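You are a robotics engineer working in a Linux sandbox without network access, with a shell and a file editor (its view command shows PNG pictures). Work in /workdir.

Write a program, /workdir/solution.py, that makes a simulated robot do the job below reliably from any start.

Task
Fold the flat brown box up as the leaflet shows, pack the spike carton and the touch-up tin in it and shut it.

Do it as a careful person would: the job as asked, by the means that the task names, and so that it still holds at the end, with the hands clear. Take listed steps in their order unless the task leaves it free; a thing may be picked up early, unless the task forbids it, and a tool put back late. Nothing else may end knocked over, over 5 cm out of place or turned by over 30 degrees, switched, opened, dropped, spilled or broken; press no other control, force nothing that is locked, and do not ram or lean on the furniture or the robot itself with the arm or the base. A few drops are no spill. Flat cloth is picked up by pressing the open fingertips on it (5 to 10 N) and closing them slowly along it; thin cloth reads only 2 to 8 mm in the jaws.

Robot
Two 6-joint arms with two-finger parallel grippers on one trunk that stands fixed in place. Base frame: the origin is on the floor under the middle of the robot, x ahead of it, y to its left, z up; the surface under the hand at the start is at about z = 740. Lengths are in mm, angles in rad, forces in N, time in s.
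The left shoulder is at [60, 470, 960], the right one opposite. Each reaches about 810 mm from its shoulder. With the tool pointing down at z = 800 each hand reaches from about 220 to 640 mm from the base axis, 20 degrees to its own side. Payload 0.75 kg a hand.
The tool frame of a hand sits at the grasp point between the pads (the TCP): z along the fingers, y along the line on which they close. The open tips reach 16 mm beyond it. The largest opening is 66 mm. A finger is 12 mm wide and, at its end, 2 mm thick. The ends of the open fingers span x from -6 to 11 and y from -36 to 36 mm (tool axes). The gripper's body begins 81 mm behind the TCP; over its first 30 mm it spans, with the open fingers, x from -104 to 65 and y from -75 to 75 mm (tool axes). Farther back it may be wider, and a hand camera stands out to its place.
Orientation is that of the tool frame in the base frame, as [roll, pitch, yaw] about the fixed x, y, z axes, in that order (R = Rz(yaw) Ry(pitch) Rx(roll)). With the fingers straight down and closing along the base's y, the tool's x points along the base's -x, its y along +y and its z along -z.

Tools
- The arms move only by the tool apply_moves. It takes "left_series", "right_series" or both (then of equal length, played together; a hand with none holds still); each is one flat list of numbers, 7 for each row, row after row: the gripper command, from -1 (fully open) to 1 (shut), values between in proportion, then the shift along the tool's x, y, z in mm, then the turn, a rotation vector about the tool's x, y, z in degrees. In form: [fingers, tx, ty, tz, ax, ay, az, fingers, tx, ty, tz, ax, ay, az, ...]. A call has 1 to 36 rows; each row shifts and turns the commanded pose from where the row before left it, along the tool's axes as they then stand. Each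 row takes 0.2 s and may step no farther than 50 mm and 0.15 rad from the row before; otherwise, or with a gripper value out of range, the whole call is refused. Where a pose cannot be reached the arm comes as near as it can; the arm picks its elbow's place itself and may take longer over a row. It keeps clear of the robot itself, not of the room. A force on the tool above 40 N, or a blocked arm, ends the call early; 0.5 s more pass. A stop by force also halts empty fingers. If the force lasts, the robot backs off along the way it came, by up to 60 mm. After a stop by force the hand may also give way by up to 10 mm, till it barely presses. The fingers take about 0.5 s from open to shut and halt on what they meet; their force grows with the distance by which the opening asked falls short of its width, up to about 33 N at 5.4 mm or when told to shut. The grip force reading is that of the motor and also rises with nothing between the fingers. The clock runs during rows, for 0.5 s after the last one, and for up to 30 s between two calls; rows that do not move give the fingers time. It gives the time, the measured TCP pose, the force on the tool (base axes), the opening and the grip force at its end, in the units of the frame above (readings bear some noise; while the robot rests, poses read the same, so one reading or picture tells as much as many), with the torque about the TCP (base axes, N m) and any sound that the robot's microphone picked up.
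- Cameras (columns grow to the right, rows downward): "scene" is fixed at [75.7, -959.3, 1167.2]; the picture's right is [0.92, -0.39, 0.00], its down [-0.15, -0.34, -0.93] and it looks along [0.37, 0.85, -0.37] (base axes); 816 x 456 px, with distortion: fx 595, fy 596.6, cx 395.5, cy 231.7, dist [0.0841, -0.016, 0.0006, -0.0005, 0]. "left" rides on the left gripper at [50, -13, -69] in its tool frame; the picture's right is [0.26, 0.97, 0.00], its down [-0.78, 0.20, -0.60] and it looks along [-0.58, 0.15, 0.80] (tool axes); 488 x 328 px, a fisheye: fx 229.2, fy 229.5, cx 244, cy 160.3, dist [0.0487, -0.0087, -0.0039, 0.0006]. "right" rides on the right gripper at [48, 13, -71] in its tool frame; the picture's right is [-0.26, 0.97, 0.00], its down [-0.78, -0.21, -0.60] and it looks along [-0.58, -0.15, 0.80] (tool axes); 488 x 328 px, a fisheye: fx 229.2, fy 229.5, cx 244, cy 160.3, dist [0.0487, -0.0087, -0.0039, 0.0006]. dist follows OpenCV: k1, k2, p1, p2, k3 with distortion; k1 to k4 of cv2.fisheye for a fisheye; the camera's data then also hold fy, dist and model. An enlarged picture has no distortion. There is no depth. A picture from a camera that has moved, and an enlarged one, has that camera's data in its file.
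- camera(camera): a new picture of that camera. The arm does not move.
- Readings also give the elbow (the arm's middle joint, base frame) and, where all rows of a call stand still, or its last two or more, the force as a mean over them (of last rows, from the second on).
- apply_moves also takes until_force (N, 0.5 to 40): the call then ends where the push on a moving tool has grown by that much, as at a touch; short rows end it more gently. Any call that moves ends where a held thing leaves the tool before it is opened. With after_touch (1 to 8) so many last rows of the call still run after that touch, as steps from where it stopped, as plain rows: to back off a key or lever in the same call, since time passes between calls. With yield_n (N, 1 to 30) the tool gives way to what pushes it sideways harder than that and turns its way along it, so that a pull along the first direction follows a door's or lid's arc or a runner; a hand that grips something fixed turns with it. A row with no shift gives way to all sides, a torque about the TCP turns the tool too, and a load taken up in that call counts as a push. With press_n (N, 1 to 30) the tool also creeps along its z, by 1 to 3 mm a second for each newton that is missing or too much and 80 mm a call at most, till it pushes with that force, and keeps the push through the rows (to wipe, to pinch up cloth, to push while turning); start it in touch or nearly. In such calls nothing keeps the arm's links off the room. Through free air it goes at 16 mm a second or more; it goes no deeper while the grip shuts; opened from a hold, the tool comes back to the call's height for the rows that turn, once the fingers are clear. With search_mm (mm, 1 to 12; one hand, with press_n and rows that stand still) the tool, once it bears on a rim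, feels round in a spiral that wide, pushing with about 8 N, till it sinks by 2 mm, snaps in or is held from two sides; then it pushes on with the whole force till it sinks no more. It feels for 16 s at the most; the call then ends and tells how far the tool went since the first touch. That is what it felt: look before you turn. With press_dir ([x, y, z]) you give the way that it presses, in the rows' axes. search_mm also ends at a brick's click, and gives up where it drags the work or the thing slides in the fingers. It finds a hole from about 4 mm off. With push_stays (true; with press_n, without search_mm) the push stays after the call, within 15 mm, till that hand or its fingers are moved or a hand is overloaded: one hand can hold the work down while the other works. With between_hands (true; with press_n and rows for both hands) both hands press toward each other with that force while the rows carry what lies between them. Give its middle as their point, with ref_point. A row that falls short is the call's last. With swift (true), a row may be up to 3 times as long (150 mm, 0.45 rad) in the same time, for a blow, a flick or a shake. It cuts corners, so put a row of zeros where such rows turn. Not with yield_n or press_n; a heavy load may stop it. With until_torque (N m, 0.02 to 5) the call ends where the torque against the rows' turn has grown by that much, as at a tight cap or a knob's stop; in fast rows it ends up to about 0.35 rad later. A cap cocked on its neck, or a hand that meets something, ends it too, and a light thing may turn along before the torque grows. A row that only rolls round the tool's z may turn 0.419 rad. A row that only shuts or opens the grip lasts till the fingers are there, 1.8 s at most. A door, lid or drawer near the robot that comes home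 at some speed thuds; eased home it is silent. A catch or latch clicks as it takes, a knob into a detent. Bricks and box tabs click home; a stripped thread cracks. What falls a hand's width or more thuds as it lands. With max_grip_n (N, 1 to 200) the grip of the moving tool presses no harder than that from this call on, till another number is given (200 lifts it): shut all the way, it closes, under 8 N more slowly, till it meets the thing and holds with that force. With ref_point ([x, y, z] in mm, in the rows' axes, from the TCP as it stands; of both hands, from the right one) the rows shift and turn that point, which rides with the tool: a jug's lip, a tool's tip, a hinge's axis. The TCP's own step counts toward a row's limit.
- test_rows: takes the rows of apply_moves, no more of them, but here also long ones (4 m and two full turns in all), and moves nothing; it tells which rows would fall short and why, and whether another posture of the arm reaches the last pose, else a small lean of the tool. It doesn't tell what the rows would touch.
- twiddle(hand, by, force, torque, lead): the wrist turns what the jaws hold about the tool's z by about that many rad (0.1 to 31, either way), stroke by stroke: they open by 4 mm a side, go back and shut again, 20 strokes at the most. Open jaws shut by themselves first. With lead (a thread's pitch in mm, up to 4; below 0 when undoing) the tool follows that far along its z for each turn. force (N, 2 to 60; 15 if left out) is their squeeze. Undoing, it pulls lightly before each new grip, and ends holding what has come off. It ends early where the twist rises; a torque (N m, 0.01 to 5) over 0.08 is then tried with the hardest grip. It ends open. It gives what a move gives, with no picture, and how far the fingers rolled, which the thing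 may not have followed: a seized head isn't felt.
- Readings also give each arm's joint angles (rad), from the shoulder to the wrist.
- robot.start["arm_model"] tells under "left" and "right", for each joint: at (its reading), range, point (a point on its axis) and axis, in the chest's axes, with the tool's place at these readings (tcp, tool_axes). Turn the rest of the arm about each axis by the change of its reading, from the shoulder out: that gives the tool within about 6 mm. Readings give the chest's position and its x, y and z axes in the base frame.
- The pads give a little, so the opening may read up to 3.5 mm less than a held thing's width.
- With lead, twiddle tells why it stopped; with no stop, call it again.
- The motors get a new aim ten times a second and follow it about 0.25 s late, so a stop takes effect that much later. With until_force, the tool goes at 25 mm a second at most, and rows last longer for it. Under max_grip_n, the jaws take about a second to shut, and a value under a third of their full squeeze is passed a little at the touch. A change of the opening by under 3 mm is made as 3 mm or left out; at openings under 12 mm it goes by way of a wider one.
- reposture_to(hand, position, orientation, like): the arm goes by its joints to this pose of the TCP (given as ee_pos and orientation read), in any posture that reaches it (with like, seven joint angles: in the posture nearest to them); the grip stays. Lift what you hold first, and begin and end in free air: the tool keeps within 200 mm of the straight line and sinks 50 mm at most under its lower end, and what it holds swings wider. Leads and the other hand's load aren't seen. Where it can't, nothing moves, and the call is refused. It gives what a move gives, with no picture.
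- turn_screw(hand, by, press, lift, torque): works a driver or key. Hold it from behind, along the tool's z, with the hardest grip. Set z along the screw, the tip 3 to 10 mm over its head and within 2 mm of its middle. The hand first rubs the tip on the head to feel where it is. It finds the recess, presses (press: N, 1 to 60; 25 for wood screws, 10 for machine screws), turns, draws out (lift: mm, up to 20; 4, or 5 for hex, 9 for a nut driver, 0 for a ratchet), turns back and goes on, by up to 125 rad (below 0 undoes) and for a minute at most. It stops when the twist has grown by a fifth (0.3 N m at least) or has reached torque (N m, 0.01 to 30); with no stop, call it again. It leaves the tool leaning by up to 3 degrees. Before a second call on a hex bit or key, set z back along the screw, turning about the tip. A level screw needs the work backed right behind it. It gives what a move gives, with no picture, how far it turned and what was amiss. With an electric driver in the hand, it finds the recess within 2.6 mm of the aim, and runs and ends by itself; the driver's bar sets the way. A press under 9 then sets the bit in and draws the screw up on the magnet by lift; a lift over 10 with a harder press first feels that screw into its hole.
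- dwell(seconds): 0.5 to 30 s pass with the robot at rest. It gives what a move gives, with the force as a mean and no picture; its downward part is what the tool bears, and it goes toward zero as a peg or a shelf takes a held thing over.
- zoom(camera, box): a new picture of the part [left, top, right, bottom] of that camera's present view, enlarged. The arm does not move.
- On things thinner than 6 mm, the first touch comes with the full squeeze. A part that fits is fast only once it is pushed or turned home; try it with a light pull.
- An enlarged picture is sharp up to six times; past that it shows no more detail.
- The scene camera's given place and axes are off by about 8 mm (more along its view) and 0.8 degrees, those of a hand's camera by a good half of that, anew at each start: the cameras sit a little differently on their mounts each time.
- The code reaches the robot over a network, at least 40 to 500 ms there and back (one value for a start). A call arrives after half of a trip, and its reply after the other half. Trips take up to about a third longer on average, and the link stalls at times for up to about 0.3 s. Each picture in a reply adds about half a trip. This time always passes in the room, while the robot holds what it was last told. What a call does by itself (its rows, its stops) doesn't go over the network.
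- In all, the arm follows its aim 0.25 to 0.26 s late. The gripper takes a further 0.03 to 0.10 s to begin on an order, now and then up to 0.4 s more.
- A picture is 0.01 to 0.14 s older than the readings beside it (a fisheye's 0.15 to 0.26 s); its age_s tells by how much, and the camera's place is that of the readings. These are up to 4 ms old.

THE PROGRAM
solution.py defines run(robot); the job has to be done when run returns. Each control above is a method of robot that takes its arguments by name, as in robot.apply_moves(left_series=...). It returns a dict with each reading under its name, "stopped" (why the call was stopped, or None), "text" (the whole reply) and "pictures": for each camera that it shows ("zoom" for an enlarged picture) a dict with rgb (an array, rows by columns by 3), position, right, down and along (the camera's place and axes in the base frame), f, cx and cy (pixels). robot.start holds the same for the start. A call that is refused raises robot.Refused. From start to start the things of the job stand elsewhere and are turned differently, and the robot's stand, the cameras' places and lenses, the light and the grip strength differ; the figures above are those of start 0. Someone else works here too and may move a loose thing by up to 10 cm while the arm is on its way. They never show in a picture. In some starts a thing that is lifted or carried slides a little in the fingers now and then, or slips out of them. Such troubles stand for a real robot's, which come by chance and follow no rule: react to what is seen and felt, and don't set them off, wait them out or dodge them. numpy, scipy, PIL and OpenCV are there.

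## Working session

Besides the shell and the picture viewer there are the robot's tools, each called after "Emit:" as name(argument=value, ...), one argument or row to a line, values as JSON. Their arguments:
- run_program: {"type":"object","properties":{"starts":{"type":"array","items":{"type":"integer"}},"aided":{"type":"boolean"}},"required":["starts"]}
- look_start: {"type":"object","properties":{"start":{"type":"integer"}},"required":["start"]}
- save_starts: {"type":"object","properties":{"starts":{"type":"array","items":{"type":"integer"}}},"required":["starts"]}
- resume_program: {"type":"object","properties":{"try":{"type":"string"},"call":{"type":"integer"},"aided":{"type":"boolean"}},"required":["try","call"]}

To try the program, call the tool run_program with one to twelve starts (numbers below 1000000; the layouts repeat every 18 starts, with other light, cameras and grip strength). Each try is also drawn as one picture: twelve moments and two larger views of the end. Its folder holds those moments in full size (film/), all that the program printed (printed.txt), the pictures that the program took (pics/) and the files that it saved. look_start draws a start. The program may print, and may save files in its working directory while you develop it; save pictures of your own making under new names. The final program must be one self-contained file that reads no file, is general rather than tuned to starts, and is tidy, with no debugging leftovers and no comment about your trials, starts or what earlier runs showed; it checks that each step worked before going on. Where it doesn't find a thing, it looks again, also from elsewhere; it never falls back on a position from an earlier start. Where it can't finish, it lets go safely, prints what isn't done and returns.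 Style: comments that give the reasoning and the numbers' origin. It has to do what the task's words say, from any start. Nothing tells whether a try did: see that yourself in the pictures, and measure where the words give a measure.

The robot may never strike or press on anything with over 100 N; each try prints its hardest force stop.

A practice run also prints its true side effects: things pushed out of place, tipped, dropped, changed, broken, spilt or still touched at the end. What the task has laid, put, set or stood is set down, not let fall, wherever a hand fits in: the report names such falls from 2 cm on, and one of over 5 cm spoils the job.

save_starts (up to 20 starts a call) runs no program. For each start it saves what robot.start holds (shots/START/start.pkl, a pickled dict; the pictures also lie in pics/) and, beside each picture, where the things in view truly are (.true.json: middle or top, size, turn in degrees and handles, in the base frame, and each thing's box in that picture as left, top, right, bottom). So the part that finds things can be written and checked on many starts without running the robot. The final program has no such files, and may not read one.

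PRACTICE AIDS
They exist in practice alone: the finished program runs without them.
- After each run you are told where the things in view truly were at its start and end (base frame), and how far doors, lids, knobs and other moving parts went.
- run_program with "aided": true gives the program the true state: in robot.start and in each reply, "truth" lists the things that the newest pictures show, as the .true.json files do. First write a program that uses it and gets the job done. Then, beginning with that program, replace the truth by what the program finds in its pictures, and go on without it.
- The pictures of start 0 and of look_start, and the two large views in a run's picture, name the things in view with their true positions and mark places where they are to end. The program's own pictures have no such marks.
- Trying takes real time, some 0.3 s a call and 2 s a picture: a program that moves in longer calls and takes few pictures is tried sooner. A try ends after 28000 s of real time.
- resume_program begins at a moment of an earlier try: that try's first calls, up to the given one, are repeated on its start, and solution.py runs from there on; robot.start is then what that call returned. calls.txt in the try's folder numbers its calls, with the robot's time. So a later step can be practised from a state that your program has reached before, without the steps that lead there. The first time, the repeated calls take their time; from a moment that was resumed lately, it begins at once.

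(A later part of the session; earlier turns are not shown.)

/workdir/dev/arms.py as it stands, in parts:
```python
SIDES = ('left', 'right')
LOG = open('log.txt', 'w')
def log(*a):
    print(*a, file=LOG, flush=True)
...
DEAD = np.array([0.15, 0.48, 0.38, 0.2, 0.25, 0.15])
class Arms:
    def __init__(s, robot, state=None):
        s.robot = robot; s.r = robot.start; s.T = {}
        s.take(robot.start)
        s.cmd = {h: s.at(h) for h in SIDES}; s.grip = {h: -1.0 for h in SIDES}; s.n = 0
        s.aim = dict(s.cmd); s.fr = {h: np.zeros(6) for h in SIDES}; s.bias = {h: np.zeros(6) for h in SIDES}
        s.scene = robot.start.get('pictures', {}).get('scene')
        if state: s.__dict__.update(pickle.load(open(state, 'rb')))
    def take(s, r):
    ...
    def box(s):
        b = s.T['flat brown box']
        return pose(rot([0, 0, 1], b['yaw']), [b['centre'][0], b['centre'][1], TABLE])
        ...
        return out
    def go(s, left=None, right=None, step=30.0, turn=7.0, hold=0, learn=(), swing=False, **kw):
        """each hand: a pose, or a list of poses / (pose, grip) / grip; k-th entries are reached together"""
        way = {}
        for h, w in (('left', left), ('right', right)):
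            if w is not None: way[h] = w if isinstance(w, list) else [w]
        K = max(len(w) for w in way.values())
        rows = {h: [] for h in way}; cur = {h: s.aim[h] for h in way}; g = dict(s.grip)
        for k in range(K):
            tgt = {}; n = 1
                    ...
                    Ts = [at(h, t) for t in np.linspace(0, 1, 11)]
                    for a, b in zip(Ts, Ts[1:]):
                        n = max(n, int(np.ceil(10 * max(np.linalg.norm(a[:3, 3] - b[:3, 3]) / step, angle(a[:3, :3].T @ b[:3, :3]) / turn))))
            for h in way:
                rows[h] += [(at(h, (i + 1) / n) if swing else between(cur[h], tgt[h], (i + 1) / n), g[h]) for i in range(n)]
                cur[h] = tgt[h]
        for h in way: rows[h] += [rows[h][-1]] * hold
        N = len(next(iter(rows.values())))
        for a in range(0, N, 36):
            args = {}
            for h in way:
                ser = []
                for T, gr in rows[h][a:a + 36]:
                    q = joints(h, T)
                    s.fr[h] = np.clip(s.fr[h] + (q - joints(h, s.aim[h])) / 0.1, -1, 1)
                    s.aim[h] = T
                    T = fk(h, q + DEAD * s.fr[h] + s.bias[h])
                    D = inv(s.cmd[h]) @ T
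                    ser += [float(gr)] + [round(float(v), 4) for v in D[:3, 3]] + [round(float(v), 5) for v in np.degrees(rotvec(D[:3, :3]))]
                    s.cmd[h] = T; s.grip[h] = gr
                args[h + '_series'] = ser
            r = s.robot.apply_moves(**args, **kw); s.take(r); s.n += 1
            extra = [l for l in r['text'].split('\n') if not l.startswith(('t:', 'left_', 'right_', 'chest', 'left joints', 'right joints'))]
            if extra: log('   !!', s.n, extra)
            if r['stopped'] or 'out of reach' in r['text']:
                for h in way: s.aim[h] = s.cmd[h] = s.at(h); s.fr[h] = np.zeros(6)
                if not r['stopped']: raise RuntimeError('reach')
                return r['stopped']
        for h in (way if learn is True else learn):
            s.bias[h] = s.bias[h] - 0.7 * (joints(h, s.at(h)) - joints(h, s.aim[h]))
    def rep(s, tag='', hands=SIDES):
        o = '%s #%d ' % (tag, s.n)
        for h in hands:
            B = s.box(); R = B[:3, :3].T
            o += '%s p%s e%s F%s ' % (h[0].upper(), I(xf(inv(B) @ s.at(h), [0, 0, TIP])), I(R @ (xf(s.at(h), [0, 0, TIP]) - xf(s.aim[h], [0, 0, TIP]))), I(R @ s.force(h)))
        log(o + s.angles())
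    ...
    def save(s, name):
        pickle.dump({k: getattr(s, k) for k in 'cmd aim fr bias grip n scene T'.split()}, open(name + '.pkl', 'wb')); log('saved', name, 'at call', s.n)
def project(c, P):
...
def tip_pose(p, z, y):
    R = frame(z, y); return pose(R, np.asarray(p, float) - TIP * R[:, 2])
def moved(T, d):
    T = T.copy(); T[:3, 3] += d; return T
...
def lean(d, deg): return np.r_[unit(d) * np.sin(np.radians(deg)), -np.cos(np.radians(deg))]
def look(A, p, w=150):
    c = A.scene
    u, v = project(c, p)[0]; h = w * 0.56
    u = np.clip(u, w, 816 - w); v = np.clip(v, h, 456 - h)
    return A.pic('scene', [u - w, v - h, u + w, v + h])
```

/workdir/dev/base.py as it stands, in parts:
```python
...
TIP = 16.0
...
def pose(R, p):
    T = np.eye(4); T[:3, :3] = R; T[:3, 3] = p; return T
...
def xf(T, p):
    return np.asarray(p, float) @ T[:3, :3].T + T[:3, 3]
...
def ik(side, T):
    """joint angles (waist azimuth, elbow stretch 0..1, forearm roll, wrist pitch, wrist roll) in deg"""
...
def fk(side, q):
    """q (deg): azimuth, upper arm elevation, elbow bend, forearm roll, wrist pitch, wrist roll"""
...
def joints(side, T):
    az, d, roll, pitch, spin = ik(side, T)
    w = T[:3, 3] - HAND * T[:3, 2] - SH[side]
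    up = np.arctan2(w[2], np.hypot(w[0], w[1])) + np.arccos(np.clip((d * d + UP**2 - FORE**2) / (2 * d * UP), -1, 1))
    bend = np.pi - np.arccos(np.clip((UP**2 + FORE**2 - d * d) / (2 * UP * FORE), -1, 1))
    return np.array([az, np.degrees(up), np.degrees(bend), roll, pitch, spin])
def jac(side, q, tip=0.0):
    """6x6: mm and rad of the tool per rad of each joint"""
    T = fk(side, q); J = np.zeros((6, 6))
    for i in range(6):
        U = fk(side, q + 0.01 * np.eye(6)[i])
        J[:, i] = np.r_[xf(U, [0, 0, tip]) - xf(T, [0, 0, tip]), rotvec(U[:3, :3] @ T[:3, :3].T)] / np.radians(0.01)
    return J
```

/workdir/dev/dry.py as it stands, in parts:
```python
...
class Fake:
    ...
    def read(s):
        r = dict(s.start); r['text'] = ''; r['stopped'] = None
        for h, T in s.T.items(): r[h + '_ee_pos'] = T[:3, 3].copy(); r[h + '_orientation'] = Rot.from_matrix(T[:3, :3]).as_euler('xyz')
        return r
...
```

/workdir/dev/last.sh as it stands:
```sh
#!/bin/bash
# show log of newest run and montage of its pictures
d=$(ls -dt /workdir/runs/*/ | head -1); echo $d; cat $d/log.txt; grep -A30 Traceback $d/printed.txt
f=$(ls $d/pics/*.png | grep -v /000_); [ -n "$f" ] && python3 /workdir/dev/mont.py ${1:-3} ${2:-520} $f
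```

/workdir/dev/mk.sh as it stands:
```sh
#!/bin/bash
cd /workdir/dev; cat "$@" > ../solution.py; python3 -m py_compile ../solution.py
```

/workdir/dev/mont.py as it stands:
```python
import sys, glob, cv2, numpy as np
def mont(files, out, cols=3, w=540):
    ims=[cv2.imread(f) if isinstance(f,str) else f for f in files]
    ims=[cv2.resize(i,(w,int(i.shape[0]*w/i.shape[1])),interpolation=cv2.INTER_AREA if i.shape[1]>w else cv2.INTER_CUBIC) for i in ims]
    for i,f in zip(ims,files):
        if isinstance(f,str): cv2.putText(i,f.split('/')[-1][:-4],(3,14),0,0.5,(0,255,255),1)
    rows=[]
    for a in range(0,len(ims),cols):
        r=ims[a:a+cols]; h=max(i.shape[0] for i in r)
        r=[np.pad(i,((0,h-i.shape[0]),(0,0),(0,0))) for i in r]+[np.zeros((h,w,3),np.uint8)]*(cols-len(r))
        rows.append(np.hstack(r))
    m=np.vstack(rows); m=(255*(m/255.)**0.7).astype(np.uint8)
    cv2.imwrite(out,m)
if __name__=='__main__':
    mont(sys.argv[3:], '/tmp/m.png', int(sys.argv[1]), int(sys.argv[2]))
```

```bash
cd /workdir/dev; ./last.sh 4 390
```

```text
/workdir/runs/011_start3/
--- tilt 10 over 15
hold #3 L p(-45,0,9) e(-6,10,21) F(-4,5,13) R p(120,0,14) e(0,0,-1) F(0,1,2) box(442,9,741) y-164 t0 
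down #4 R p(118,0,5) e(0,0,0) F(4,4,2) box(442,9,741) y-164 t0 
push #5 L p(-46,0,9) e(-6,10,21) F(-4,7,13) R p(105,-4,4) e(12,-4,-1) F(13,10,8) box(442,9,741) y-164 t0 
h5 #7 R p(105,-4,4) e(12,-5,-7) F(6,3,-3) box(442,10,741) y-164 t0 
h10 #8 R p(105,-3,5) e(12,-4,-11) F(2,-1,-6) box(442,10,741) y-164 t0 RS=1 
h16 #9 R p(95,5,13) e(2,4,-9) F(1,1,-5) box(442,10,741) y-164 t0 RS=1 
h24 #10 R p(95,5,21) e(2,4,-9) F(-1,0,-6) box(442,10,741) y-164 t0 RS=1 
--- tilt 25 over 25
hold #16 L p(-45,-2,9) e(-6,10,21) F(-5,5,12) R p(125,-1,22) e(2,1,-1) F(1,2,2) box(442,11,741) y-164 t0 RS=1 
down #17 R p(119,-1,15) e(-1,-1,2) F(4,4,6) box(442,11,741) y-164 t0 RS=1 
push #18 L p(-44,-3,9) e(-10,7,21) F(-3,4,8) R p(109,-8,14) e(19,-11,1) F(15,9,12) box(446,14,741) y-165 t0 RS=1 
h5 #20 R p(108,-8,15) e(18,-12,-4) F(8,4,-1) box(447,15,741) y-165 t0 RS=2 
h10 #21 R p(109,-7,15) e(17,-11,-9) F(4,-4,-5) box(448,15,741) y-165 t0 RS=2 
h16 #22 R p(108,-6,18) e(16,-8,-12) F(3,-3,-6) box(448,15,741) y-164 t0 RS=4 
h24 #23 R p(94,6,30) e(2,4,-8) F(0,0,-5) box(448,15,741) y-164 t0 RS=1 
--- tilt 45 over 25
hold #29 L p(-48,-2,9) e(-8,9,21) F(-5,6,11) R p(128,-2,34) e(0,-1,0) F(2,5,3) box(446,16,741) y-164 t0 RS=1 
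down #30 R p(125,-1,25) e(-1,-1,3) F(5,8,7) box(446,16,741) y-164 t0 RS=1 
push #31 L p(-45,-2,9) e(-14,6,21) F(-3,2,8) R p(118,-16,25) e(18,-19,3) F(11,4,8) box(454,21,742) y-164 t0 
h5 #33 R p(118,-14,25) e(16,-16,-3) F(3,-4,-2) box(455,21,741) y-164 t0 
h10 #34 R p(118,-10,25) e(16,-12,-8) F(2,-6,-5) box(455,21,741) y-164 t0 
h16 #35 R p(102,7,32) e(0,5,-7) F(-3,-4,-5) box(455,21,741) y-164 t0 
h24 #36 R p(102,6,41) e(0,4,-7) F(-4,-4,-5) box(455,21,741) y-164 t0 
--- tilt 10 over 30
hold #42 L p(-45,-1,9) e(-6,10,21) F(-6,10,9) R p(120,-1,16) e(0,0,0) F(-2,-2,2) box(453,21,741) y-164 t0 
down #43 R p(117,0,5) e(0,0,0) F(4,4,3) box(453,21,741) y-164 t0 
push #44 L p(-43,-2,9) e(-11,6,21) F(-3,1,9) R p(105,-6,3) e(20,-12,-1) F(13,7,6) box(459,27,741) y-165 t0 
h5 #46 R p(106,-6,5) e(18,-13,-5) F(2,-5,-3) box(461,29,741) y-165 t0 RS=2 
h10 #47 R p(105,-5,5) e(18,-12,-10) F(4,-1,-5) box(461,29,741) y-165 t0 RS=2 
h16 #48 R p(105,-5,8) e(17,-10,-14) F(2,-3,-5) box(462,28,741) y-164 t0 RS=5 
h24 #49 R p(91,9,20) e(2,4,-10) F(-2,-1,-4) box(462,29,741) y-164 t0 
```

View /tmp/m.png

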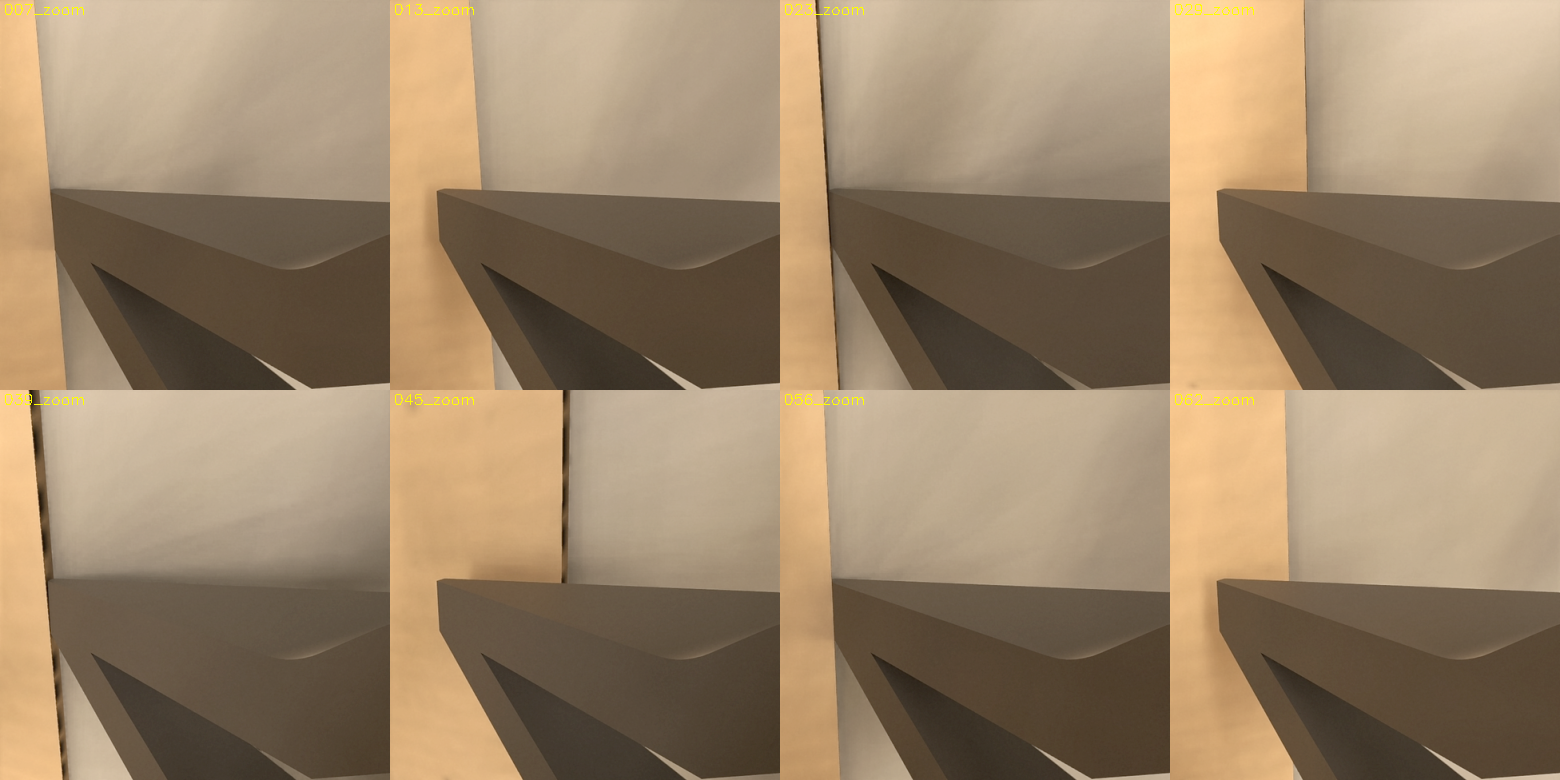

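```bash
cd /workdir/dev
cat > e7.py <<'E'
def run(robot):
    A = Arms(robot)
    for deg, grip in ((20, 10), (45, 15)):
        B = A.box(); log('--- deg', deg, 'grip', grip)
        def L(x, h, tilt, w=66):
            # inner tip at (x, 0, h); tilt > 0: hand leans over the floor
            T = B @ tip_pose([x, 0, h], lean([-1, 0], tilt), [1, 0, 0]); return moved(T, -w / 2 * T[:3, 1])
        A.go(right=(L(-81, 60, -4), -1), swing=True); A.go(right=L(-81, 25, -4), learn=True); A.go(right=L(-81, 16, -4), learn=True); A.rep('above', ['right'])
        A.go(right=[L(-81, 8, -4), L(-81, -8, -4)], step=4); A.rep('down', ['right'])
        A.go(right=1, hold=4, max_grip_n=grip); A.rep('shut w%.0f' % A.r['right_gripper_width'], ['right'])
        look(A, xf(B, [-100, 0, 30]), 100)
        for a in np.linspace(0, deg, 4)[1:]:
            A.go(right=L(-81, -8, a), step=6, turn=4); A.rep('a%d w%.0f' % (a, A.r['right_gripper_width']), ['right'])
        look(A, xf(B, [-100, 0, 30]), 100)
        A.go(right=-1, hold=3); A.rep('open', ['right'])
        A.go(right=L(-81, 60, deg), step=10); A.rep('off', ['right'])
E
./mk.sh base.py arms.py e7.py; python3 dry.py 10
```

```text
dry ok
--- deg 20 grip 10
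```

Emit:
run_program(
  starts=[10],
  aided=true,
)

```text
start 10: the program ran to its end; ended at 36 s after 24 calls; force stops 2, the hardest at 47 N; side effects: none; picture: runs/012_start10/film.png
truly, at the start (base frame, mm): flat brown box middle [515.0, -237.0, 742.0], turned 2.0 degrees; spike carton middle [329.0, 101.0, 750.0], turned 56.0 degrees; flat brown box inside top [515.0, -236.0, 743.0], turned 2.0 degrees; touch-up tin middle [479.0, 228.0, 750.0], turned 146.0 degrees; flat brown box left lid wing middle [403.0, -27.0, 741.0], turned to -0.0 degrees (shut 90.0, open 0.0); flat brown box lid flap middle [502.0, 72.0, 741.0], turned to -0.0 degrees (shut 90.0, open 0.0); flat brown box left side middle [402.0, -242.0, 742.0], turned to -0.0 degrees (shut 90.0, open 0.0); flat brown box lid middle [506.0, -26.0, 741.0], turned to 0.1 degrees (shut 90.0, open 0.0); flat brown box left back ear middle [397.0, -135.0, 742.0], turned to -0.0 degrees (shut 90.0, open 0.0); flat brown box left front ear middle [406.0, -350.0, 742.0], turned to -0.0 degrees (shut 90.0, open 0.0); flat brown box back wall middle [510.0, -129.0, 742.0], turned to -0.1 degrees (shut 90.0, open 0.0); flat brown box front wall middle [519.0, -346.0, 742.0], turned to 0.0 degrees (shut 90.0, open 0.0); flat brown box wall top middle [520.0, -375.0, 742.0], turned to -0.0 degrees (shut 90.0, open 0.0); flat brown box right lid wing middle [608.0, -19.0, 741.0], turned to -0.0 degrees (shut 90.0, open 0.0); flat brown box inner wall middle [522.0, -405.0, 742.0], turned to 0.0 degrees (shut 90.0, open 0.0); flat brown box right side middle [628.0, -233.0, 742.0], turned to -0.0 degrees (shut 90.0, open 0.0)
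truly, at the end (base frame, mm): flat brown box middle [551.0, -233.0, 741.0], turned 5.0 degrees; spike carton middle [329.0, 101.0, 750.0], turned 56.0 degrees; flat brown box inside top [551.0, -231.0, 743.0], turned 5.0 degrees; touch-up tin middle [479.0, 228.0, 750.0], turned 146.0 degrees; flat brown box left side middle [438.0, -242.0, 742.0], turned to 0.7 degrees (shut 90.0, open 0.0); flat brown box left back ear middle [429.0, -135.0, 742.0], turned to 0.5 degrees (shut 90.0, open 0.0); flat brown box left front ear middle [448.0, -350.0, 742.0], turned to 0.6 degrees (shut 90.0, open 0.0); flat brown box back wall middle [542.0, -125.0, 742.0], turned to 0.1 degrees (shut 90.0, open 0.0); flat brown box front wall middle [560.0, -341.0, 742.0], turned to 0.8 degrees (shut 90.0, open 0.0); flat brown box wall top middle [563.0, -370.0, 742.0], turned to 0.1 degrees (shut 90.0, open 0.0); flat brown box inner wall middle [565.0, -400.0, 743.0], turned to 0.0 degrees (shut 90.0, open 0.0); flat brown box right side middle [664.0, -223.0, 742.0], turned to 0.0 degrees (shut 90.0, open 0.0); flat brown box left lid wing middle [431.0, -28.0, 742.0], turned to 0.3 degrees (shut 90.0, open 0.0); flat brown box lid middle [533.0, -22.0, 742.0], turned to -0.1 degrees (shut 90.0, open 0.0); flat brown box right back ear middle [654.0, -116.0, 742.0], turned to 0.1 degrees (shut 90.0, open 0.0); flat brown box right front ear middle [673.0, -330.0, 742.0], turned to 0.3 degrees (shut 90.0, open 0.0)
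truly, parts that move: flat brown box left lid wing turns from 90 (shut) to 0 (open) degrees: -0 at the start, -0 to 0.3 on the way, 0.3 at the end; flat brown box lid flap turns from 90 (shut) to 0 (open) degrees: -0 at the start, -0 to -0 on the way, -0 at the end; flat brown box left side turns from 90 (shut) to 0 (open) degrees: -0 at the start, -0 to 0.7 on the way, 0.7 at the end; flat brown box lid turns from 90 (shut) to 0 (open) degrees: 0.1 at the start, -0.2 to 0.1 on the way, -0.1 at the end; flat brown box left back ear turns from 90 (shut) to 0 (open) degrees: -0 at the start, -0 to 0.5 on the way, 0.5 at the end; flat brown box left front ear turns from 90 (shut) to 0 (open) degrees: -0 at the start, -0 to 0.6 on the way, 0.6 at the end; flat brown box back wall turns from 90 (shut) to 0 (open) degrees: -0.1 at the start, -0.1 to 0.2 on the way, 0.1 at the end; flat brown box front wall turns from 90 (shut) to 0 (open) degrees: 0 at the start, 0 to 0.8 on the way, 0.8 at the end
```

```bash
cd /workdir/dev; ./last.sh 4 390
```

```text
/workdir/runs/012_start10/
--- deg 20 grip 10
above #3 R p(-114,1,13) e(0,1,0) F(0,1,2) box(515,-237,742) y2 t0 
   !! 4 ['stops so far: 1, the hardest at 42 N', 'stopped in row 6 (right hand): the force on the tool passed its limit at 42 N (the readings are from after the stop); the commanded pose is now the measured one']
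down #4 R p(-114,0,4) e(0,0,0) F(-1,0,6) box(515,-237,742) y2 t0 
   !! 5 ['stops so far: 1, the hardest at 42 N']
shut w43 #5 R p(-119,0,4) e(0,-2,0) F(1,0,0) box(520,-236,741) y3 t0 
   !! 7 ['stops so far: 1, the hardest at 42 N']
a6 w7 #7 R p(-119,4,4) e(8,2,9) F(-1,0,8) box(528,-234,741) y4 t0 
   !! 8 ['stops so far: 1, the hardest at 42 N']
a13 w0 #8 R p(-115,6,5) e(5,1,5) F(-3,-1,6) box(522,-238,741) y4 t0 
   !! 9 ['stops so far: 1, the hardest at 42 N']
a20 w0 #9 R p(-116,7,6) e(1,0,3) F(-4,-1,4) box(520,-240,742) y4 t0 
   !! 11 ['stops so far: 1, the hardest at 42 N']
open #11 R p(-145,8,16) e(-1,5,13) F(-12,-4,23) box(547,-231,741) y5 t0 
   !! 12 ['stops so far: 1, the hardest at 42 N']
off #12 R p(-145,0,67) e(-1,-4,-4) F(0,0,-3) box(547,-232,742) y5 t0 
--- deg 45 grip 15
   !! 13 ['stops so far: 1, the hardest at 42 N']
   !! 14 ['stops so far: 1, the hardest at 42 N']
   !! 15 ['stops so far: 1, the hardest at 42 N']
above #15 R p(-116,-1,12) e(-2,-1,-2) F(-1,-3,2) box(547,-232,742) y5 t0 
   !! 16 ['stops so far: 1, the hardest at 42 N']
down #16 R p(-114,1,4) e(0,1,14) F(-14,-7,30) box(547,-232,742) y5 t0 
   !! 17 ['stops so far: 2, the hardest at 47 N', 'stopped in row 1 (right hand): the force on the tool passed its limit at 47 N (the readings are from after the stop); the commanded pose is now the measured one']
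shut w61 #17 R p(-117,1,3) e(0,0,0) F(-4,-1,8) box(547,-232,742) y5 t0 
   !! 19 ['stops so far: 2, the hardest at 47 N']
a15 w30 #19 R p(-102,7,8) e(8,6,8) F(-3,0,10) box(545,-233,741) y5 t0 
   !! 20 ['stops so far: 2, the hardest at 47 N']
a30 w0 #20 R p(-93,7,8) e(3,3,-1) F(-7,-3,4) box(534,-239,741) y4 t0 
   !! 21 ['stops so far: 2, the hardest at 47 N']
a45 w0 #21 R p(-89,4,15) e(2,0,0) F(-10,-5,2) box(534,-239,742) y4 t0 
   !! 23 ['stops so far: 2, the hardest at 47 N']
open #23 R p(-106,4,31) e(2,4,15) F(-2,-1,22) box(551,-232,741) y5 t0 FW=1 
   !! 24 ['stops so far: 2, the hardest at 47 N']
off #24 R p(-108,1,73) e(0,0,-10) F(1,1,-5) box(551,-233,741) y5 t0 FW=1 
```

View /tmp/m.png

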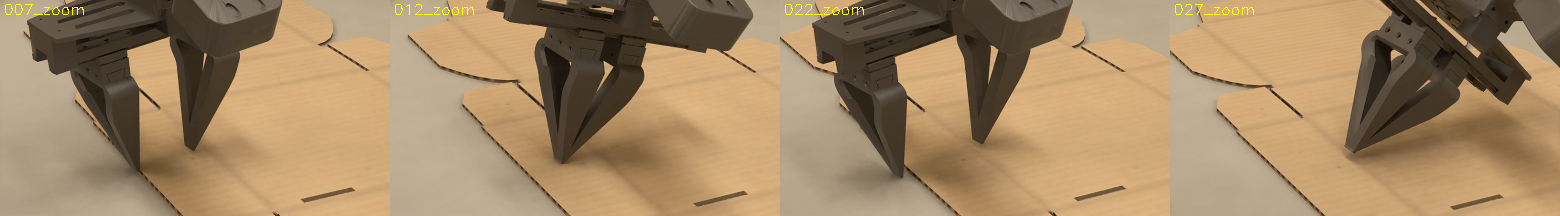

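```bash
cd /workdir/dev; python3 - <<'E'
s=open('arms.py').read()
s=s.replace("'left joints', 'right joints'))]","'left joints', 'right joints', 'stops so far'))]\n            REC.append((s.n, dict(s.cmd), dict(s.aim), {k: v for k, v in r.items() if k != 'pictures'})); pickle.dump(REC, open('rec.pkl', 'wb'))")
s=s.replace("def log(*a):","REC = []\ndef log(*a):")
s=s.replace("""                    T = fk(h, q + DEAD * s.fr[h] + s.bias[h])
""","""                    s.load[h] = s.load[h] + (want[h] - s.load[h]) / (N - k); k += 1
                    T = fk(h, q + DEAD * s.fr[h] + s.bias[h] + np.degrees(jac(h, q, TIP)[:3].T @ s.load[h] / 1000 / STIFF))
""")
s=s.replace("                ser = []\n","                ser = []; k = a\n")
s=s.replace("swing=False, **kw):","swing=False, push={}, **kw):")
s=s.replace("        for a in range(0, N, 36):","        want = {h: np.array(push.get(h, s.load[h]), float) for h in way}\n        for a in range(0, N, 36):")
s=s.replace("s.aim = dict(s.cmd);","s.load = {h: np.zeros(3) for h in SIDES}; s.aim = dict(s.cmd);").replace("'cmd aim fr","'load cmd aim fr").replace("s.fr[h] = np.zeros(6)\n","s.fr[h] = np.zeros(6); s.load[h] = np.zeros(3)\n")
s=s.replace("class Arms:","STIFF = np.array([100., 265, 227, 30, 100, 20])\nclass Arms:")
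open('arms.py','w').write(s)
E
cat > e8.py <<'E'
def run(robot):
    A = Arms(robot)
    # (edge point, inward dir, hinge distance, holder point)
    for name, E, d, Lh, Hp, top in (('front', [0, -191], [0, 1], 110, [0, -55], 40), ('ear', [-110, -137], [0, 1], 58, [-110, -30], 30)):
        B = A.box(); Rb = B[:3, :3]; log('---', name); E = np.array(E, float); d = np.array(d, float)
        H = lambda h: B @ tip_pose([*Hp, h], lean([0.6, -0.8], 35), [0.8, 0.6, 0])
        def L(s, h):
            T = B @ tip_pose([*(E + s * d), h], lean(d, 25), [-d[0], -d[1], 0]); return moved(T, -33 * T[:3, 1])
        log(ik('left', H(0)), ik('right', L(0, 0)))
        A.go(left=(H(80), 1), right=L(-12, 80), swing=True); A.go(left=H(20), right=L(-12, 20), learn=True)
        A.go(left=H(7), right=L(-12, 10), step=4)
        A.go(left=H(7), hold=4, push={'left': [0, 0, -18]}); A.rep('hold')
        B = A.box()
        A.go(right=L(-10, 0), step=3); A.rep('down', ['right'])
        A.go(right=L(3, 0), step=3, push={'right': Rb @ [*(3 * d), 0]}); A.rep('push')
        for a in (0.25, 0.5, 0.75, 1):
            h = a * top
            A.go(right=L(3 + Lh - np.sqrt(Lh**2 - h**2), h), step=4, push={'right': Rb @ [*(4 * d), 2]}); A.rep('h%d' % h, ['right'])
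        look(A, xf(B, [*E, 30]), 130)
        A.go(right=L(-25, top), push={'right': [0, 0, 0]}); A.rep('released', ['right'])
        A.go(right=L(-25, 80), left=H(80), push={'left': [0, 0, 0]}); A.rep('free', [])
    A.save('s1')
E
./mk.sh base.py arms.py e8.py; python3 dry.py 4; grep -A1 -e --- /tmp/dry/log.txt
```

```text
call 1 left limit 20 [-62.   9.  12.  28.  65. -55.] 602
call 2 left limit 1 [-62.   4.  14.  30.  59. -59.] 602
call 3 left limit 3 [-62.   3.  13.  30.  59. -59.] 602
call 4 left limit 4 [-62.   0.  14.  27.  59. -59.] 601
call 12 left limit 2 [-62.  11.  13.  28.  65. -55.] 602
call 13 left limit 5 [-73.   3.   0.  30.  76. -62.] 606
call 14 left limit 1 [-73.  -2.   0.  31.  71. -65.] 606
call 15 left limit 3 [-73.  -3.   0.  31.  70. -65.] 606
call 16 left limit 4 [-73.  -6.   1.  28.  70. -65.] 606
call 24 left limit 2 [-73.   5.   0.  30.  76. -61.] 606
dry ok
--- front

--- front
[-62.  602.6  29.9  58.4 -58.9] [ 23.2 573.3  24.5  78.3 157.4]
--
--- ear
[-72.7 609.5  31.6  69.1 -65.6] [ 26.  453.3  29.6  56.4 148.2]
```

```bash
cd /workdir/dev; sed -i "s/left=/LL=/g; s/right=/left=/g; s/LL=/right=/g; s/'left'/'LL'/g; s/'right'/'left'/g; s/'LL'/'right'/g; s/lean(\[0.6, -0.8\], 35), \[0.8, 0.6, 0\]/lean([-0.5, -0.85], 30), [-0.85, 0.5, 0]/; s/\[-110, -137\], \[0, 1\], 58, \[-110, -30\]/[108, -137], [0, 1], 58, [110, -20]/; s/\[0, -191\], \[0, 1\], 110, \[0, -55\]/[-10, -191], [0, 1], 110, [-10, -40]/; s/lean(d, 25)/lean(d, 20)/" e8.py; ./mk.sh base.py arms.py e8.py; python3 dry.py 3; grep -A1 -e --- /tmp/dry/log.txt
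```

```text
dry ok
--- front

--- front
[ 49.6 546.7  22.2  35.4 138.8] [-35.5 401.9 -28.   27.  -27.9]
--
--- ear
[ 56.1 438.8  36.8  16.1 127.3] [-54.3 391.6 -18.9  20.9 -53.6]
```

Emit:
run_program(
  starts=[3],
  aided=true,
)

```text
start 3: the program ran to its end; ended at 37 s after 26 calls; force stops 1, the hardest at 40 N; side effects: none; picture: runs/013_start3/film.png
truly, at the start (base frame, mm): flat brown box middle [442.0, 9.0, 742.0], turned -164.0 degrees; spike carton middle [620.0, 271.0, 750.0], turned 24.0 degrees; flat brown box inside top [442.0, 8.0, 743.0], turned -164.0 degrees; touch-up tin middle [347.0, 264.0, 750.0], turned 120.0 degrees; flat brown box right side middle [333.0, -23.0, 742.0], turned to -0.0 degrees (shut 90.0, open 0.0); flat brown box right front ear middle [303.0, 81.0, 742.0], turned to -0.0 degrees (shut 90.0, open 0.0); flat brown box right back ear middle [364.0, -126.0, 742.0], turned to -0.0 degrees (shut 90.0, open 0.0); flat brown box inner wall middle [395.0, 170.0, 742.0], turned to 0.0 degrees (shut 90.0, open 0.0); flat brown box wall top middle [403.0, 142.0, 742.0], turned to -0.0 degrees (shut 90.0, open 0.0); flat brown box front wall middle [411.0, 113.0, 742.0], turned to 0.0 degrees (shut 90.0, open 0.0); flat brown box back wall middle [473.0, -94.0, 742.0], turned to -0.1 degrees (shut 90.0, open 0.0); flat brown box right lid wing middle [404.0, -225.0, 741.0], turned to -0.0 degrees (shut 90.0, open 0.0); flat brown box left front ear middle [520.0, 144.0, 742.0], turned to -0.0 degrees (shut 90.0, open 0.0); flat brown box left side middle [551.0, 41.0, 742.0], turned to -0.0 degrees (shut 90.0, open 0.0); flat brown box lid middle [502.0, -193.0, 741.0], turned to 0.1 degrees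 (shut 90.0, open 0.0); flat brown box left back ear middle [581.0, -62.0, 742.0], turned to -0.0 degrees (shut 90.0, open 0.0)
truly, at the end (base frame, mm): flat brown box middle [438.0, 4.0, 741.0], turned -163.0 degrees; spike carton middle [620.0, 271.0, 750.0], turned 24.0 degrees; flat brown box inside top [439.0, 3.0, 743.0], turned -163.0 degrees; touch-up tin middle [347.0, 264.0, 750.0], turned 120.0 degrees; flat brown box right front ear middle [299.0, 74.0, 742.0], turned to 0.1 degrees (shut 90.0, open 0.0); flat brown box right side middle [330.0, -29.0, 741.0], turned to 0.0 degrees (shut 90.0, open 0.0); flat brown box wall top middle [398.0, 136.0, 742.0], turned to -0.0 degrees (shut 90.0, open 0.0); flat brown box inner wall middle [390.0, 165.0, 742.0], turned to 0.1 degrees (shut 90.0, open 0.0); flat brown box front wall middle [407.0, 108.0, 742.0], turned to 0.1 degrees (shut 90.0, open 0.0); flat brown box right back ear middle [361.0, -132.0, 742.0], turned to 0.1 degrees (shut 90.0, open 0.0); flat brown box back wall middle [470.0, -99.0, 742.0], turned to 0.0 degrees (shut 90.0, open 0.0); flat brown box left side middle [546.0, 37.0, 742.0], turned to 0.1 degrees (shut 90.0, open 0.0); flat brown box left front ear middle [515.0, 140.0, 742.0], turned to 0.1 degrees (shut 90.0, open 0.0); flat brown box right lid wing middle [402.0, -231.0, 742.0], turned to 0.0 degrees (shut 90.0, open 0.0); flat brown box lid middle [499.0, -198.0, 742.0], turned to -0.0 degrees (shut 90.0, open 0.0); flat brown box left back ear middle [577.0, -66.0, 742.0], turned to 0.1 degrees (shut 90.0, open 0.0)
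truly, parts that move: flat brown box right side turns from 90 (shut) to 0 (open) degrees: -0 at the start, -0 to -0 on the way, 0 at the end; flat brown box right front ear turns from 90 (shut) to 0 (open) degrees: -0 at the start, -0 to 0.1 on the way, 0.1 at the end; flat brown box right back ear turns from 90 (shut) to 0 (open) degrees: -0 at the start, -0 to 0.1 on the way, 0.1 at the end; flat brown box inner wall turns from 90 (shut) to 0 (open) degrees: 0 at the start, 0 to 8.8 on the way, 0.1 at the end; flat brown box wall top turns from 90 (shut) to 0 (open) degrees: -0 at the start, -0 to 9.5 on the way, -0 at the end; flat brown box front wall turns from 90 (shut) to 0 (open) degrees: 0 at the start, 0 to 8.2 on the way, 0.1 at the end; flat brown box back wall turns from 90 (shut) to 0 (open) degrees: -0.1 at the start, -0.1 to 0.1 on the way, 0 at the end; flat brown box right lid wing turns from 90 (shut) to 0 (open) degrees: -0 at the start, -0 to -0 on the way, 0 at the end
```

```bash
cd /workdir/dev; ./last.sh 2 600
```

```text
/workdir/runs/013_start3/
--- front
[ 49.6 546.7  22.2  35.4 138.8] [-35.5 401.9 -28.   27.  -27.9]
hold #4 L p(-9,-172,20) e(1,0,-2) F(0,0,2) R p(-10,-38,1) e(0,2,-6) F(-7,-3,18) box(442,9,741) y-164 t0 
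down #5 L p(-10,-171,14) e(0,-1,3) F(7,-9,14) box(442,9,741) y-164 t0 
push #6 L p(-14,-162,14) e(-4,-5,3) F(8,-17,20) R p(-10,-38,1) e(0,2,-6) F(-6,-3,17) box(442,9,741) y-164 t0 
h10 #7 L p(-14,-161,16) e(-4,-4,-5) F(-1,-5,-5) box(442,9,741) y-164 t0 FW=1 
h20 #8 L p(-14,-160,25) e(-4,-5,-6) F(1,-7,-6) box(442,9,741) y-164 t0 FW=3 IW=2 WT=2 
h30 #9 L p(-14,-158,35) e(-4,-5,-6) F(0,-8,-4) box(442,9,741) y-164 t0 FW=6 IW=6 WT=6 
h40 #10 L p(-14,-154,46) e(-4,-5,-5) F(1,-7,-4) box(442,9,741) y-164 t0 FW=8 IW=9 WT=9 
released #12 L p(-10,-187,48) e(0,-2,-4) F(-3,4,-4) box(442,9,741) y-164 t0 
free #13 box(438,4,741) y-163 t0 
--- ear
[ 55.8 431.6  40.6  15.8 122.4] [-55.7 394.2 -16.7  20.7 -58. ]
hold #17 L p(108,-119,19) e(0,-1,-2) F(0,1,2) R p(112,-20,2) e(2,0,-5) F(4,3,19) box(438,4,742) y-163 t0 
down #18 L p(109,-117,14) e(1,-1,3) F(4,-18,20) box(438,4,741) y-163 t0 
   !! 19 ['stopped in row 5 (left hand): the force on the tool passed its limit at 40 N (the readings are from after the stop); the commanded pose is now the measured one']
push #19 L p(109,-114,14) e(0,0,0) F(1,-8,11) R p(112,-19,2) e(2,1,-5) F(3,2,4) box(438,4,741) y-163 t0 
h7 #20 L p(108,-99,21) e(0,3,2) F(1,-2,0) box(438,4,741) y-163 t0 
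h15 #21 L p(108,-98,28) e(0,3,2) F(-1,1,-3) box(438,4,741) y-163 t0 
h22 #22 L p(109,-96,35) e(1,2,1) F(0,1,-5) box(438,4,741) y-163 t0 
h30 #23 L p(109,-92,43) e(1,3,2) F(-1,0,-4) box(438,4,741) y-163 t0 
released #25 L p(109,-134,37) e(1,-3,-4) F(-1,5,-2) box(438,4,741) y-163 t0 
free #26 box(438,4,741) y-163 t0 
saved s1 at call 26
```

View /tmp/m.png

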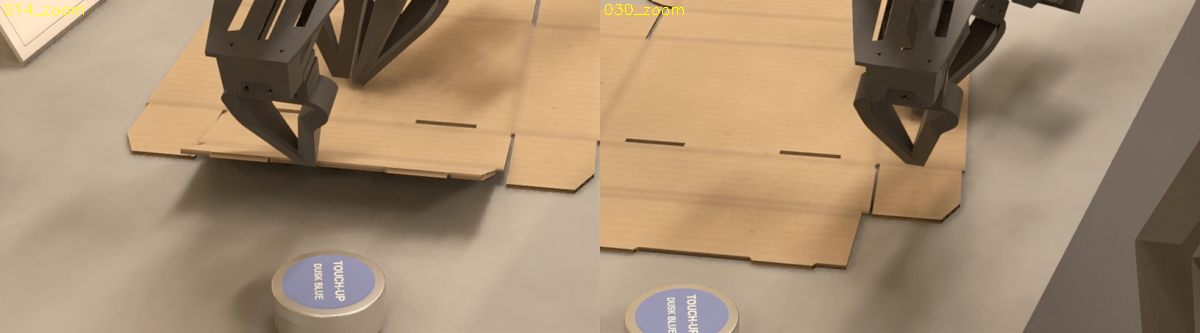

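```bash
cd /workdir/dev
python3 -c "
from base import *
np.set_printoptions(precision=2)
R=pickle.load(open('../runs/013_start3/rec.pkl','rb'))
for n,cmd,aim,r in R:
  if n in (4,5,6,7,8,10,17,18):
   for h in ['left','right']:
    if h=='right' and n not in (4,17): continue
    T=pose(Rot.from_euler('xyz',r[h+'_orientation']).as_matrix(),r[h+'_ee_pos']); m=joints(h,T); c=joints(h,cmd[h]); J=jac(h,m); J[:3]/=1000
    tau=J.T@np.r_[r[h+'_ft_force'],r[h+'_torque']]
    print(n,h[0],'e',m-c,'tau',tau,'k',(tau/np.radians(m-c)).round())
"
```

```text
4 l e [ 0.09  0.31 -0.54  0.61  0.67 -0.66] tau [-0.06  0.53 -0.13  0.06  0.13  0.07] k [-34.  98.  14.   6.  11.  -6.]
4 r e [-0.02  2.33 -1.5   1.44 -0.5  -0.37] tau [-1.07 12.75 -8.58  0.71 -2.67 -0.01] k [3592.  314.  329.   28.  303.    2.]
5 l e [ 0.34  0.89  0.19  0.8   1.17 -1.32] tau [-0.31  3.31  2.25  0.08  2.19 -0.17] k [-52. 213. 678.   6. 107.   7.]
6 l e [ 1.36  0.83  0.45  1.57  1.21 -1.63] tau [ 1.36  4.42  3.74  0.61  3.13 -0.19] k [ 57. 306. 475.  22. 149.   7.]
7 l e [ 1.4  -1.47  0.58  1.36  0.19 -1.4 ] tau [ 1.95 -2.82  2.57  0.58  0.36 -0.09] k [ 80. 110. 251.  24. 108.   4.]
8 l e [ 1.43 -1.63  0.58  1.38  0.28 -1.27] tau [ 1.36 -3.69  4.04  0.66  1.07 -0.07] k [ 54. 130. 397.  27. 220.   3.]
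10 l e [ 1.42 -1.34  0.79  1.33  0.27 -1.32] tau [ 1.37 -2.68  3.56  0.61  1.1  -0.09] k [ 55. 115. 257.  26. 231.   4.]
17 l e [-0.12  0.16 -0.58  2.17  0.34 -1.93] tau [-0.2   1.11 -0.86  0.04 -0.15  0.09] k [ 99. 394.  85.   1. -25.  -3.]
17 r e [-0.05  2.07 -1.18  0.65 -0.28  0.01] tau [ 0.21  9.02 -3.49  0.35 -0.35  0.02] k [-272.  249.  169.   30.   72.   87.]
18 l e [ 0.09  0.91  0.26  1.47  1.13 -1.28] tau [ 0.45  4.87  3.42  0.29  2.82 -0.01] k [275. 307. 745.  11. 144.   0.]
```

```bash
cd /workdir/dev; sed -i 's/^STIFF = .*/STIFF = np.array([60., 290, 300, 24, 140, 12])/' arms.py
cat > e9.py <<'E'
def run(robot):
    A = Arms(robot)
    E = np.array([-10, -191.]); d = np.array([0, 1.])
    B = A.box(); Rb = B[:3, :3]
    H = lambda h: B @ tip_pose([-10, -10, h], lean([-0.5, -0.85], 30), [-0.85, 0.5, 0])
    def L(s, h, tilt=20):
        T = B @ tip_pose([*(E + s * d), h], lean(d, tilt), [-d[0], -d[1], 0]); return moved(T, -33 * T[:3, 1])
    def C(t):
        t = np.radians(t); return 110 - 53 * np.cos(t) - 7 * np.cos(2 * t) - 50 * np.cos(3 * t), 53 * np.sin(t) + 7 * np.sin(2 * t) + 50 * np.sin(3 * t)
    A.go(right=(H(80), 1), left=L(-12, 80), swing=True); A.go(right=H(20), left=L(-12, 20), learn=True)
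    A.go(right=H(4), left=L(-12, 10), step=4)
    A.go(right=H(2), hold=4, push={'right': [0, 0, -18]}); A.rep('hold')
    for top in (15, 22, 30):
        B = A.box(); log('---', top)
        A.go(left=[L(-12, 15), L(-8, 1.5)], step=3); A.rep('down', ['left'])
        A.go(left=L(3, 1.5), step=3, push={'left': Rb @ [*(3 * d), 0]}); A.rep('push', ['left'])
        for a in np.arange(5, top + 4, 5).clip(0, top):
            s, h = C(a); g = np.radians(min(a * 2, 60))
            A.go(left=L(3 + s, h + 4), step=4, push={'left': Rb @ [*(4 * d * np.cos(g)), 1 - 4 * np.sin(g)]}); A.rep('a%d' % a, ['left'])
        look(A, xf(B, [*E, 30]), 130)
        A.go(left=L(s - 10, h + 25), push={'left': [0, 0, 0]}); A.go(left=L(-25, h + 25)); A.rep('released', ['left'])
        if A.T['inner wall']['now'] > 4: break
    look(A, xf(B, [*E, 30]), 130)
    A.save('s1')
E
./mk.sh base.py arms.py e9.py; python3 dry.py 3
```

```text
dry ok
   !! 1 ['']
```

Emit:
run_program(
  starts=[3],
  aided=true,
)

```text
start 3: the program ran to its end; ended at 61 s after 34 calls; force stops 0; side effects: kit box is still touched; picture: runs/014_start3/film.png
truly, at the start (base frame, mm): flat brown box middle [442.0, 9.0, 742.0], turned -164.0 degrees; spike carton middle [620.0, 271.0, 750.0], turned 24.0 degrees; flat brown box inside top [442.0, 8.0, 743.0], turned -164.0 degrees; touch-up tin middle [347.0, 264.0, 750.0], turned 120.0 degrees; flat brown box right side middle [333.0, -23.0, 742.0], turned to -0.0 degrees (shut 90.0, open 0.0); flat brown box right front ear middle [303.0, 81.0, 742.0], turned to -0.0 degrees (shut 90.0, open 0.0); flat brown box right back ear middle [364.0, -126.0, 742.0], turned to -0.0 degrees (shut 90.0, open 0.0); flat brown box inner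 wall middle [395.0, 170.0, 742.0], turned to 0.0 degrees (shut 90.0, open 0.0); flat brown box wall top middle [403.0, 142.0, 742.0], turned to -0.0 degrees (shut 90.0, open 0.0); flat brown box front wall middle [411.0, 113.0, 742.0], turned to 0.0 degrees (shut 90.0, open 0.0); flat brown box back wall middle [473.0, -94.0, 742.0], turned to -0.1 degrees (shut 90.0, open 0.0); flat brown box right lid wing middle [404.0, -225.0, 741.0], turned to -0.0 degrees (shut 90.0, open 0.0); flat brown box left front ear middle [520.0, 144.0, 742.0], turned to -0.0 degrees (shut 90.0, open 0.0); flat brown box left side middle [551.0, 41.0, 742.0], turned to -0.0 degrees (shut 90.0, open 0.0); flat brown box lid middle [502.0, -193.0, 741.0], turned to 0.1 degrees (shut 90.0, open 0.0); flat brown box left back ear middle [581.0, -62.0, 742.0], turned to -0.0 degrees (shut 90.0, open 0.0)
truly, at the end (base frame, mm): flat brown box middle [442.0, 9.0, 741.0], turned -164.0 degrees; spike carton middle [620.0, 271.0, 750.0], turned 24.0 degrees; flat brown box inside top [443.0, 8.0, 743.0], turned -164.0 degrees; touch-up tin middle [347.0, 264.0, 750.0], turned 120.0 degrees; flat brown box inner wall middle [396.0, 165.0, 769.0], turned to 0.5 degrees (shut 90.0, open 0.0); flat brown box left side middle [551.0, 41.0, 741.0], turned to 0.0 degrees (shut 90.0, open 0.0); flat brown box front wall middle [412.0, 112.0, 748.0], turned to 14.4 degrees (shut 90.0, open 0.0); flat brown box back wall middle [473.0, -95.0, 741.0], turned to 0.0 degrees (shut 90.0, open 0.0); flat brown box wall top middle [404.0, 140.0, 756.0], turned to 11.5 degrees (shut 90.0, open 0.0); flat brown box right side middle [334.0, -23.0, 742.0], turned to 0.0 degrees (shut 90.0, open 0.0); flat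 brown box left front ear middle [520.0, 144.0, 742.0], turned to 0.0 degrees (shut 90.0, open 0.0); flat brown box left back ear middle [581.0, -62.0, 742.0], turned to 0.0 degrees (shut 90.0, open 0.0); flat brown box right front ear middle [303.0, 80.0, 742.0], turned to 0.0 degrees (shut 90.0, open 0.0); flat brown box right back ear middle [364.0, -126.0, 742.0], turned to 0.0 degrees (shut 90.0, open 0.0); flat brown box lid middle [502.0, -193.0, 742.0], turned to -0.0 degrees (shut 90.0, open 0.0); flat brown box left lid wing middle [601.0, -168.0, 741.0], turned to 0.0 degrees (shut 90.0, open 0.0)
truly, parts that move: flat brown box right side turns from 90 (shut) to 0 (open) degrees: -0 at the start, -0 to -0 on the way, 0 at the end; flat brown box right front ear turns from 90 (shut) to 0 (open) degrees: -0 at the start, -0 to -0 on the way, 0 at the end; flat brown box right back ear turns from 90 (shut) to 0 (open) degrees: -0 at the start, -0 to -0 on the way, 0 at the end; flat brown box inner wall turns from 90 (shut) to 0 (open) degrees: 0 at the start, -1.6 to 14.4 on the way, 0.5 at the end; flat brown box wall top turns from 90 (shut) to 0 (open) degrees: -0 at the start, -0 to 28.8 on the way, 11.5 at the end; flat brown box front wall turns from 90 (shut) to 0 (open) degrees: 0 at the start, 0 to 41 on the way, 14.4 at the end; flat brown box back wall turns from 90 (shut) to 0 (open) degrees: -0.1 at the start, -0.1 to 0 on the way, 0 at the end; flat brown box right lid wing turns from 90 (shut) to 0 (open) degrees: -0 at the start, -0 to -0 on the way, -0 at the end
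```

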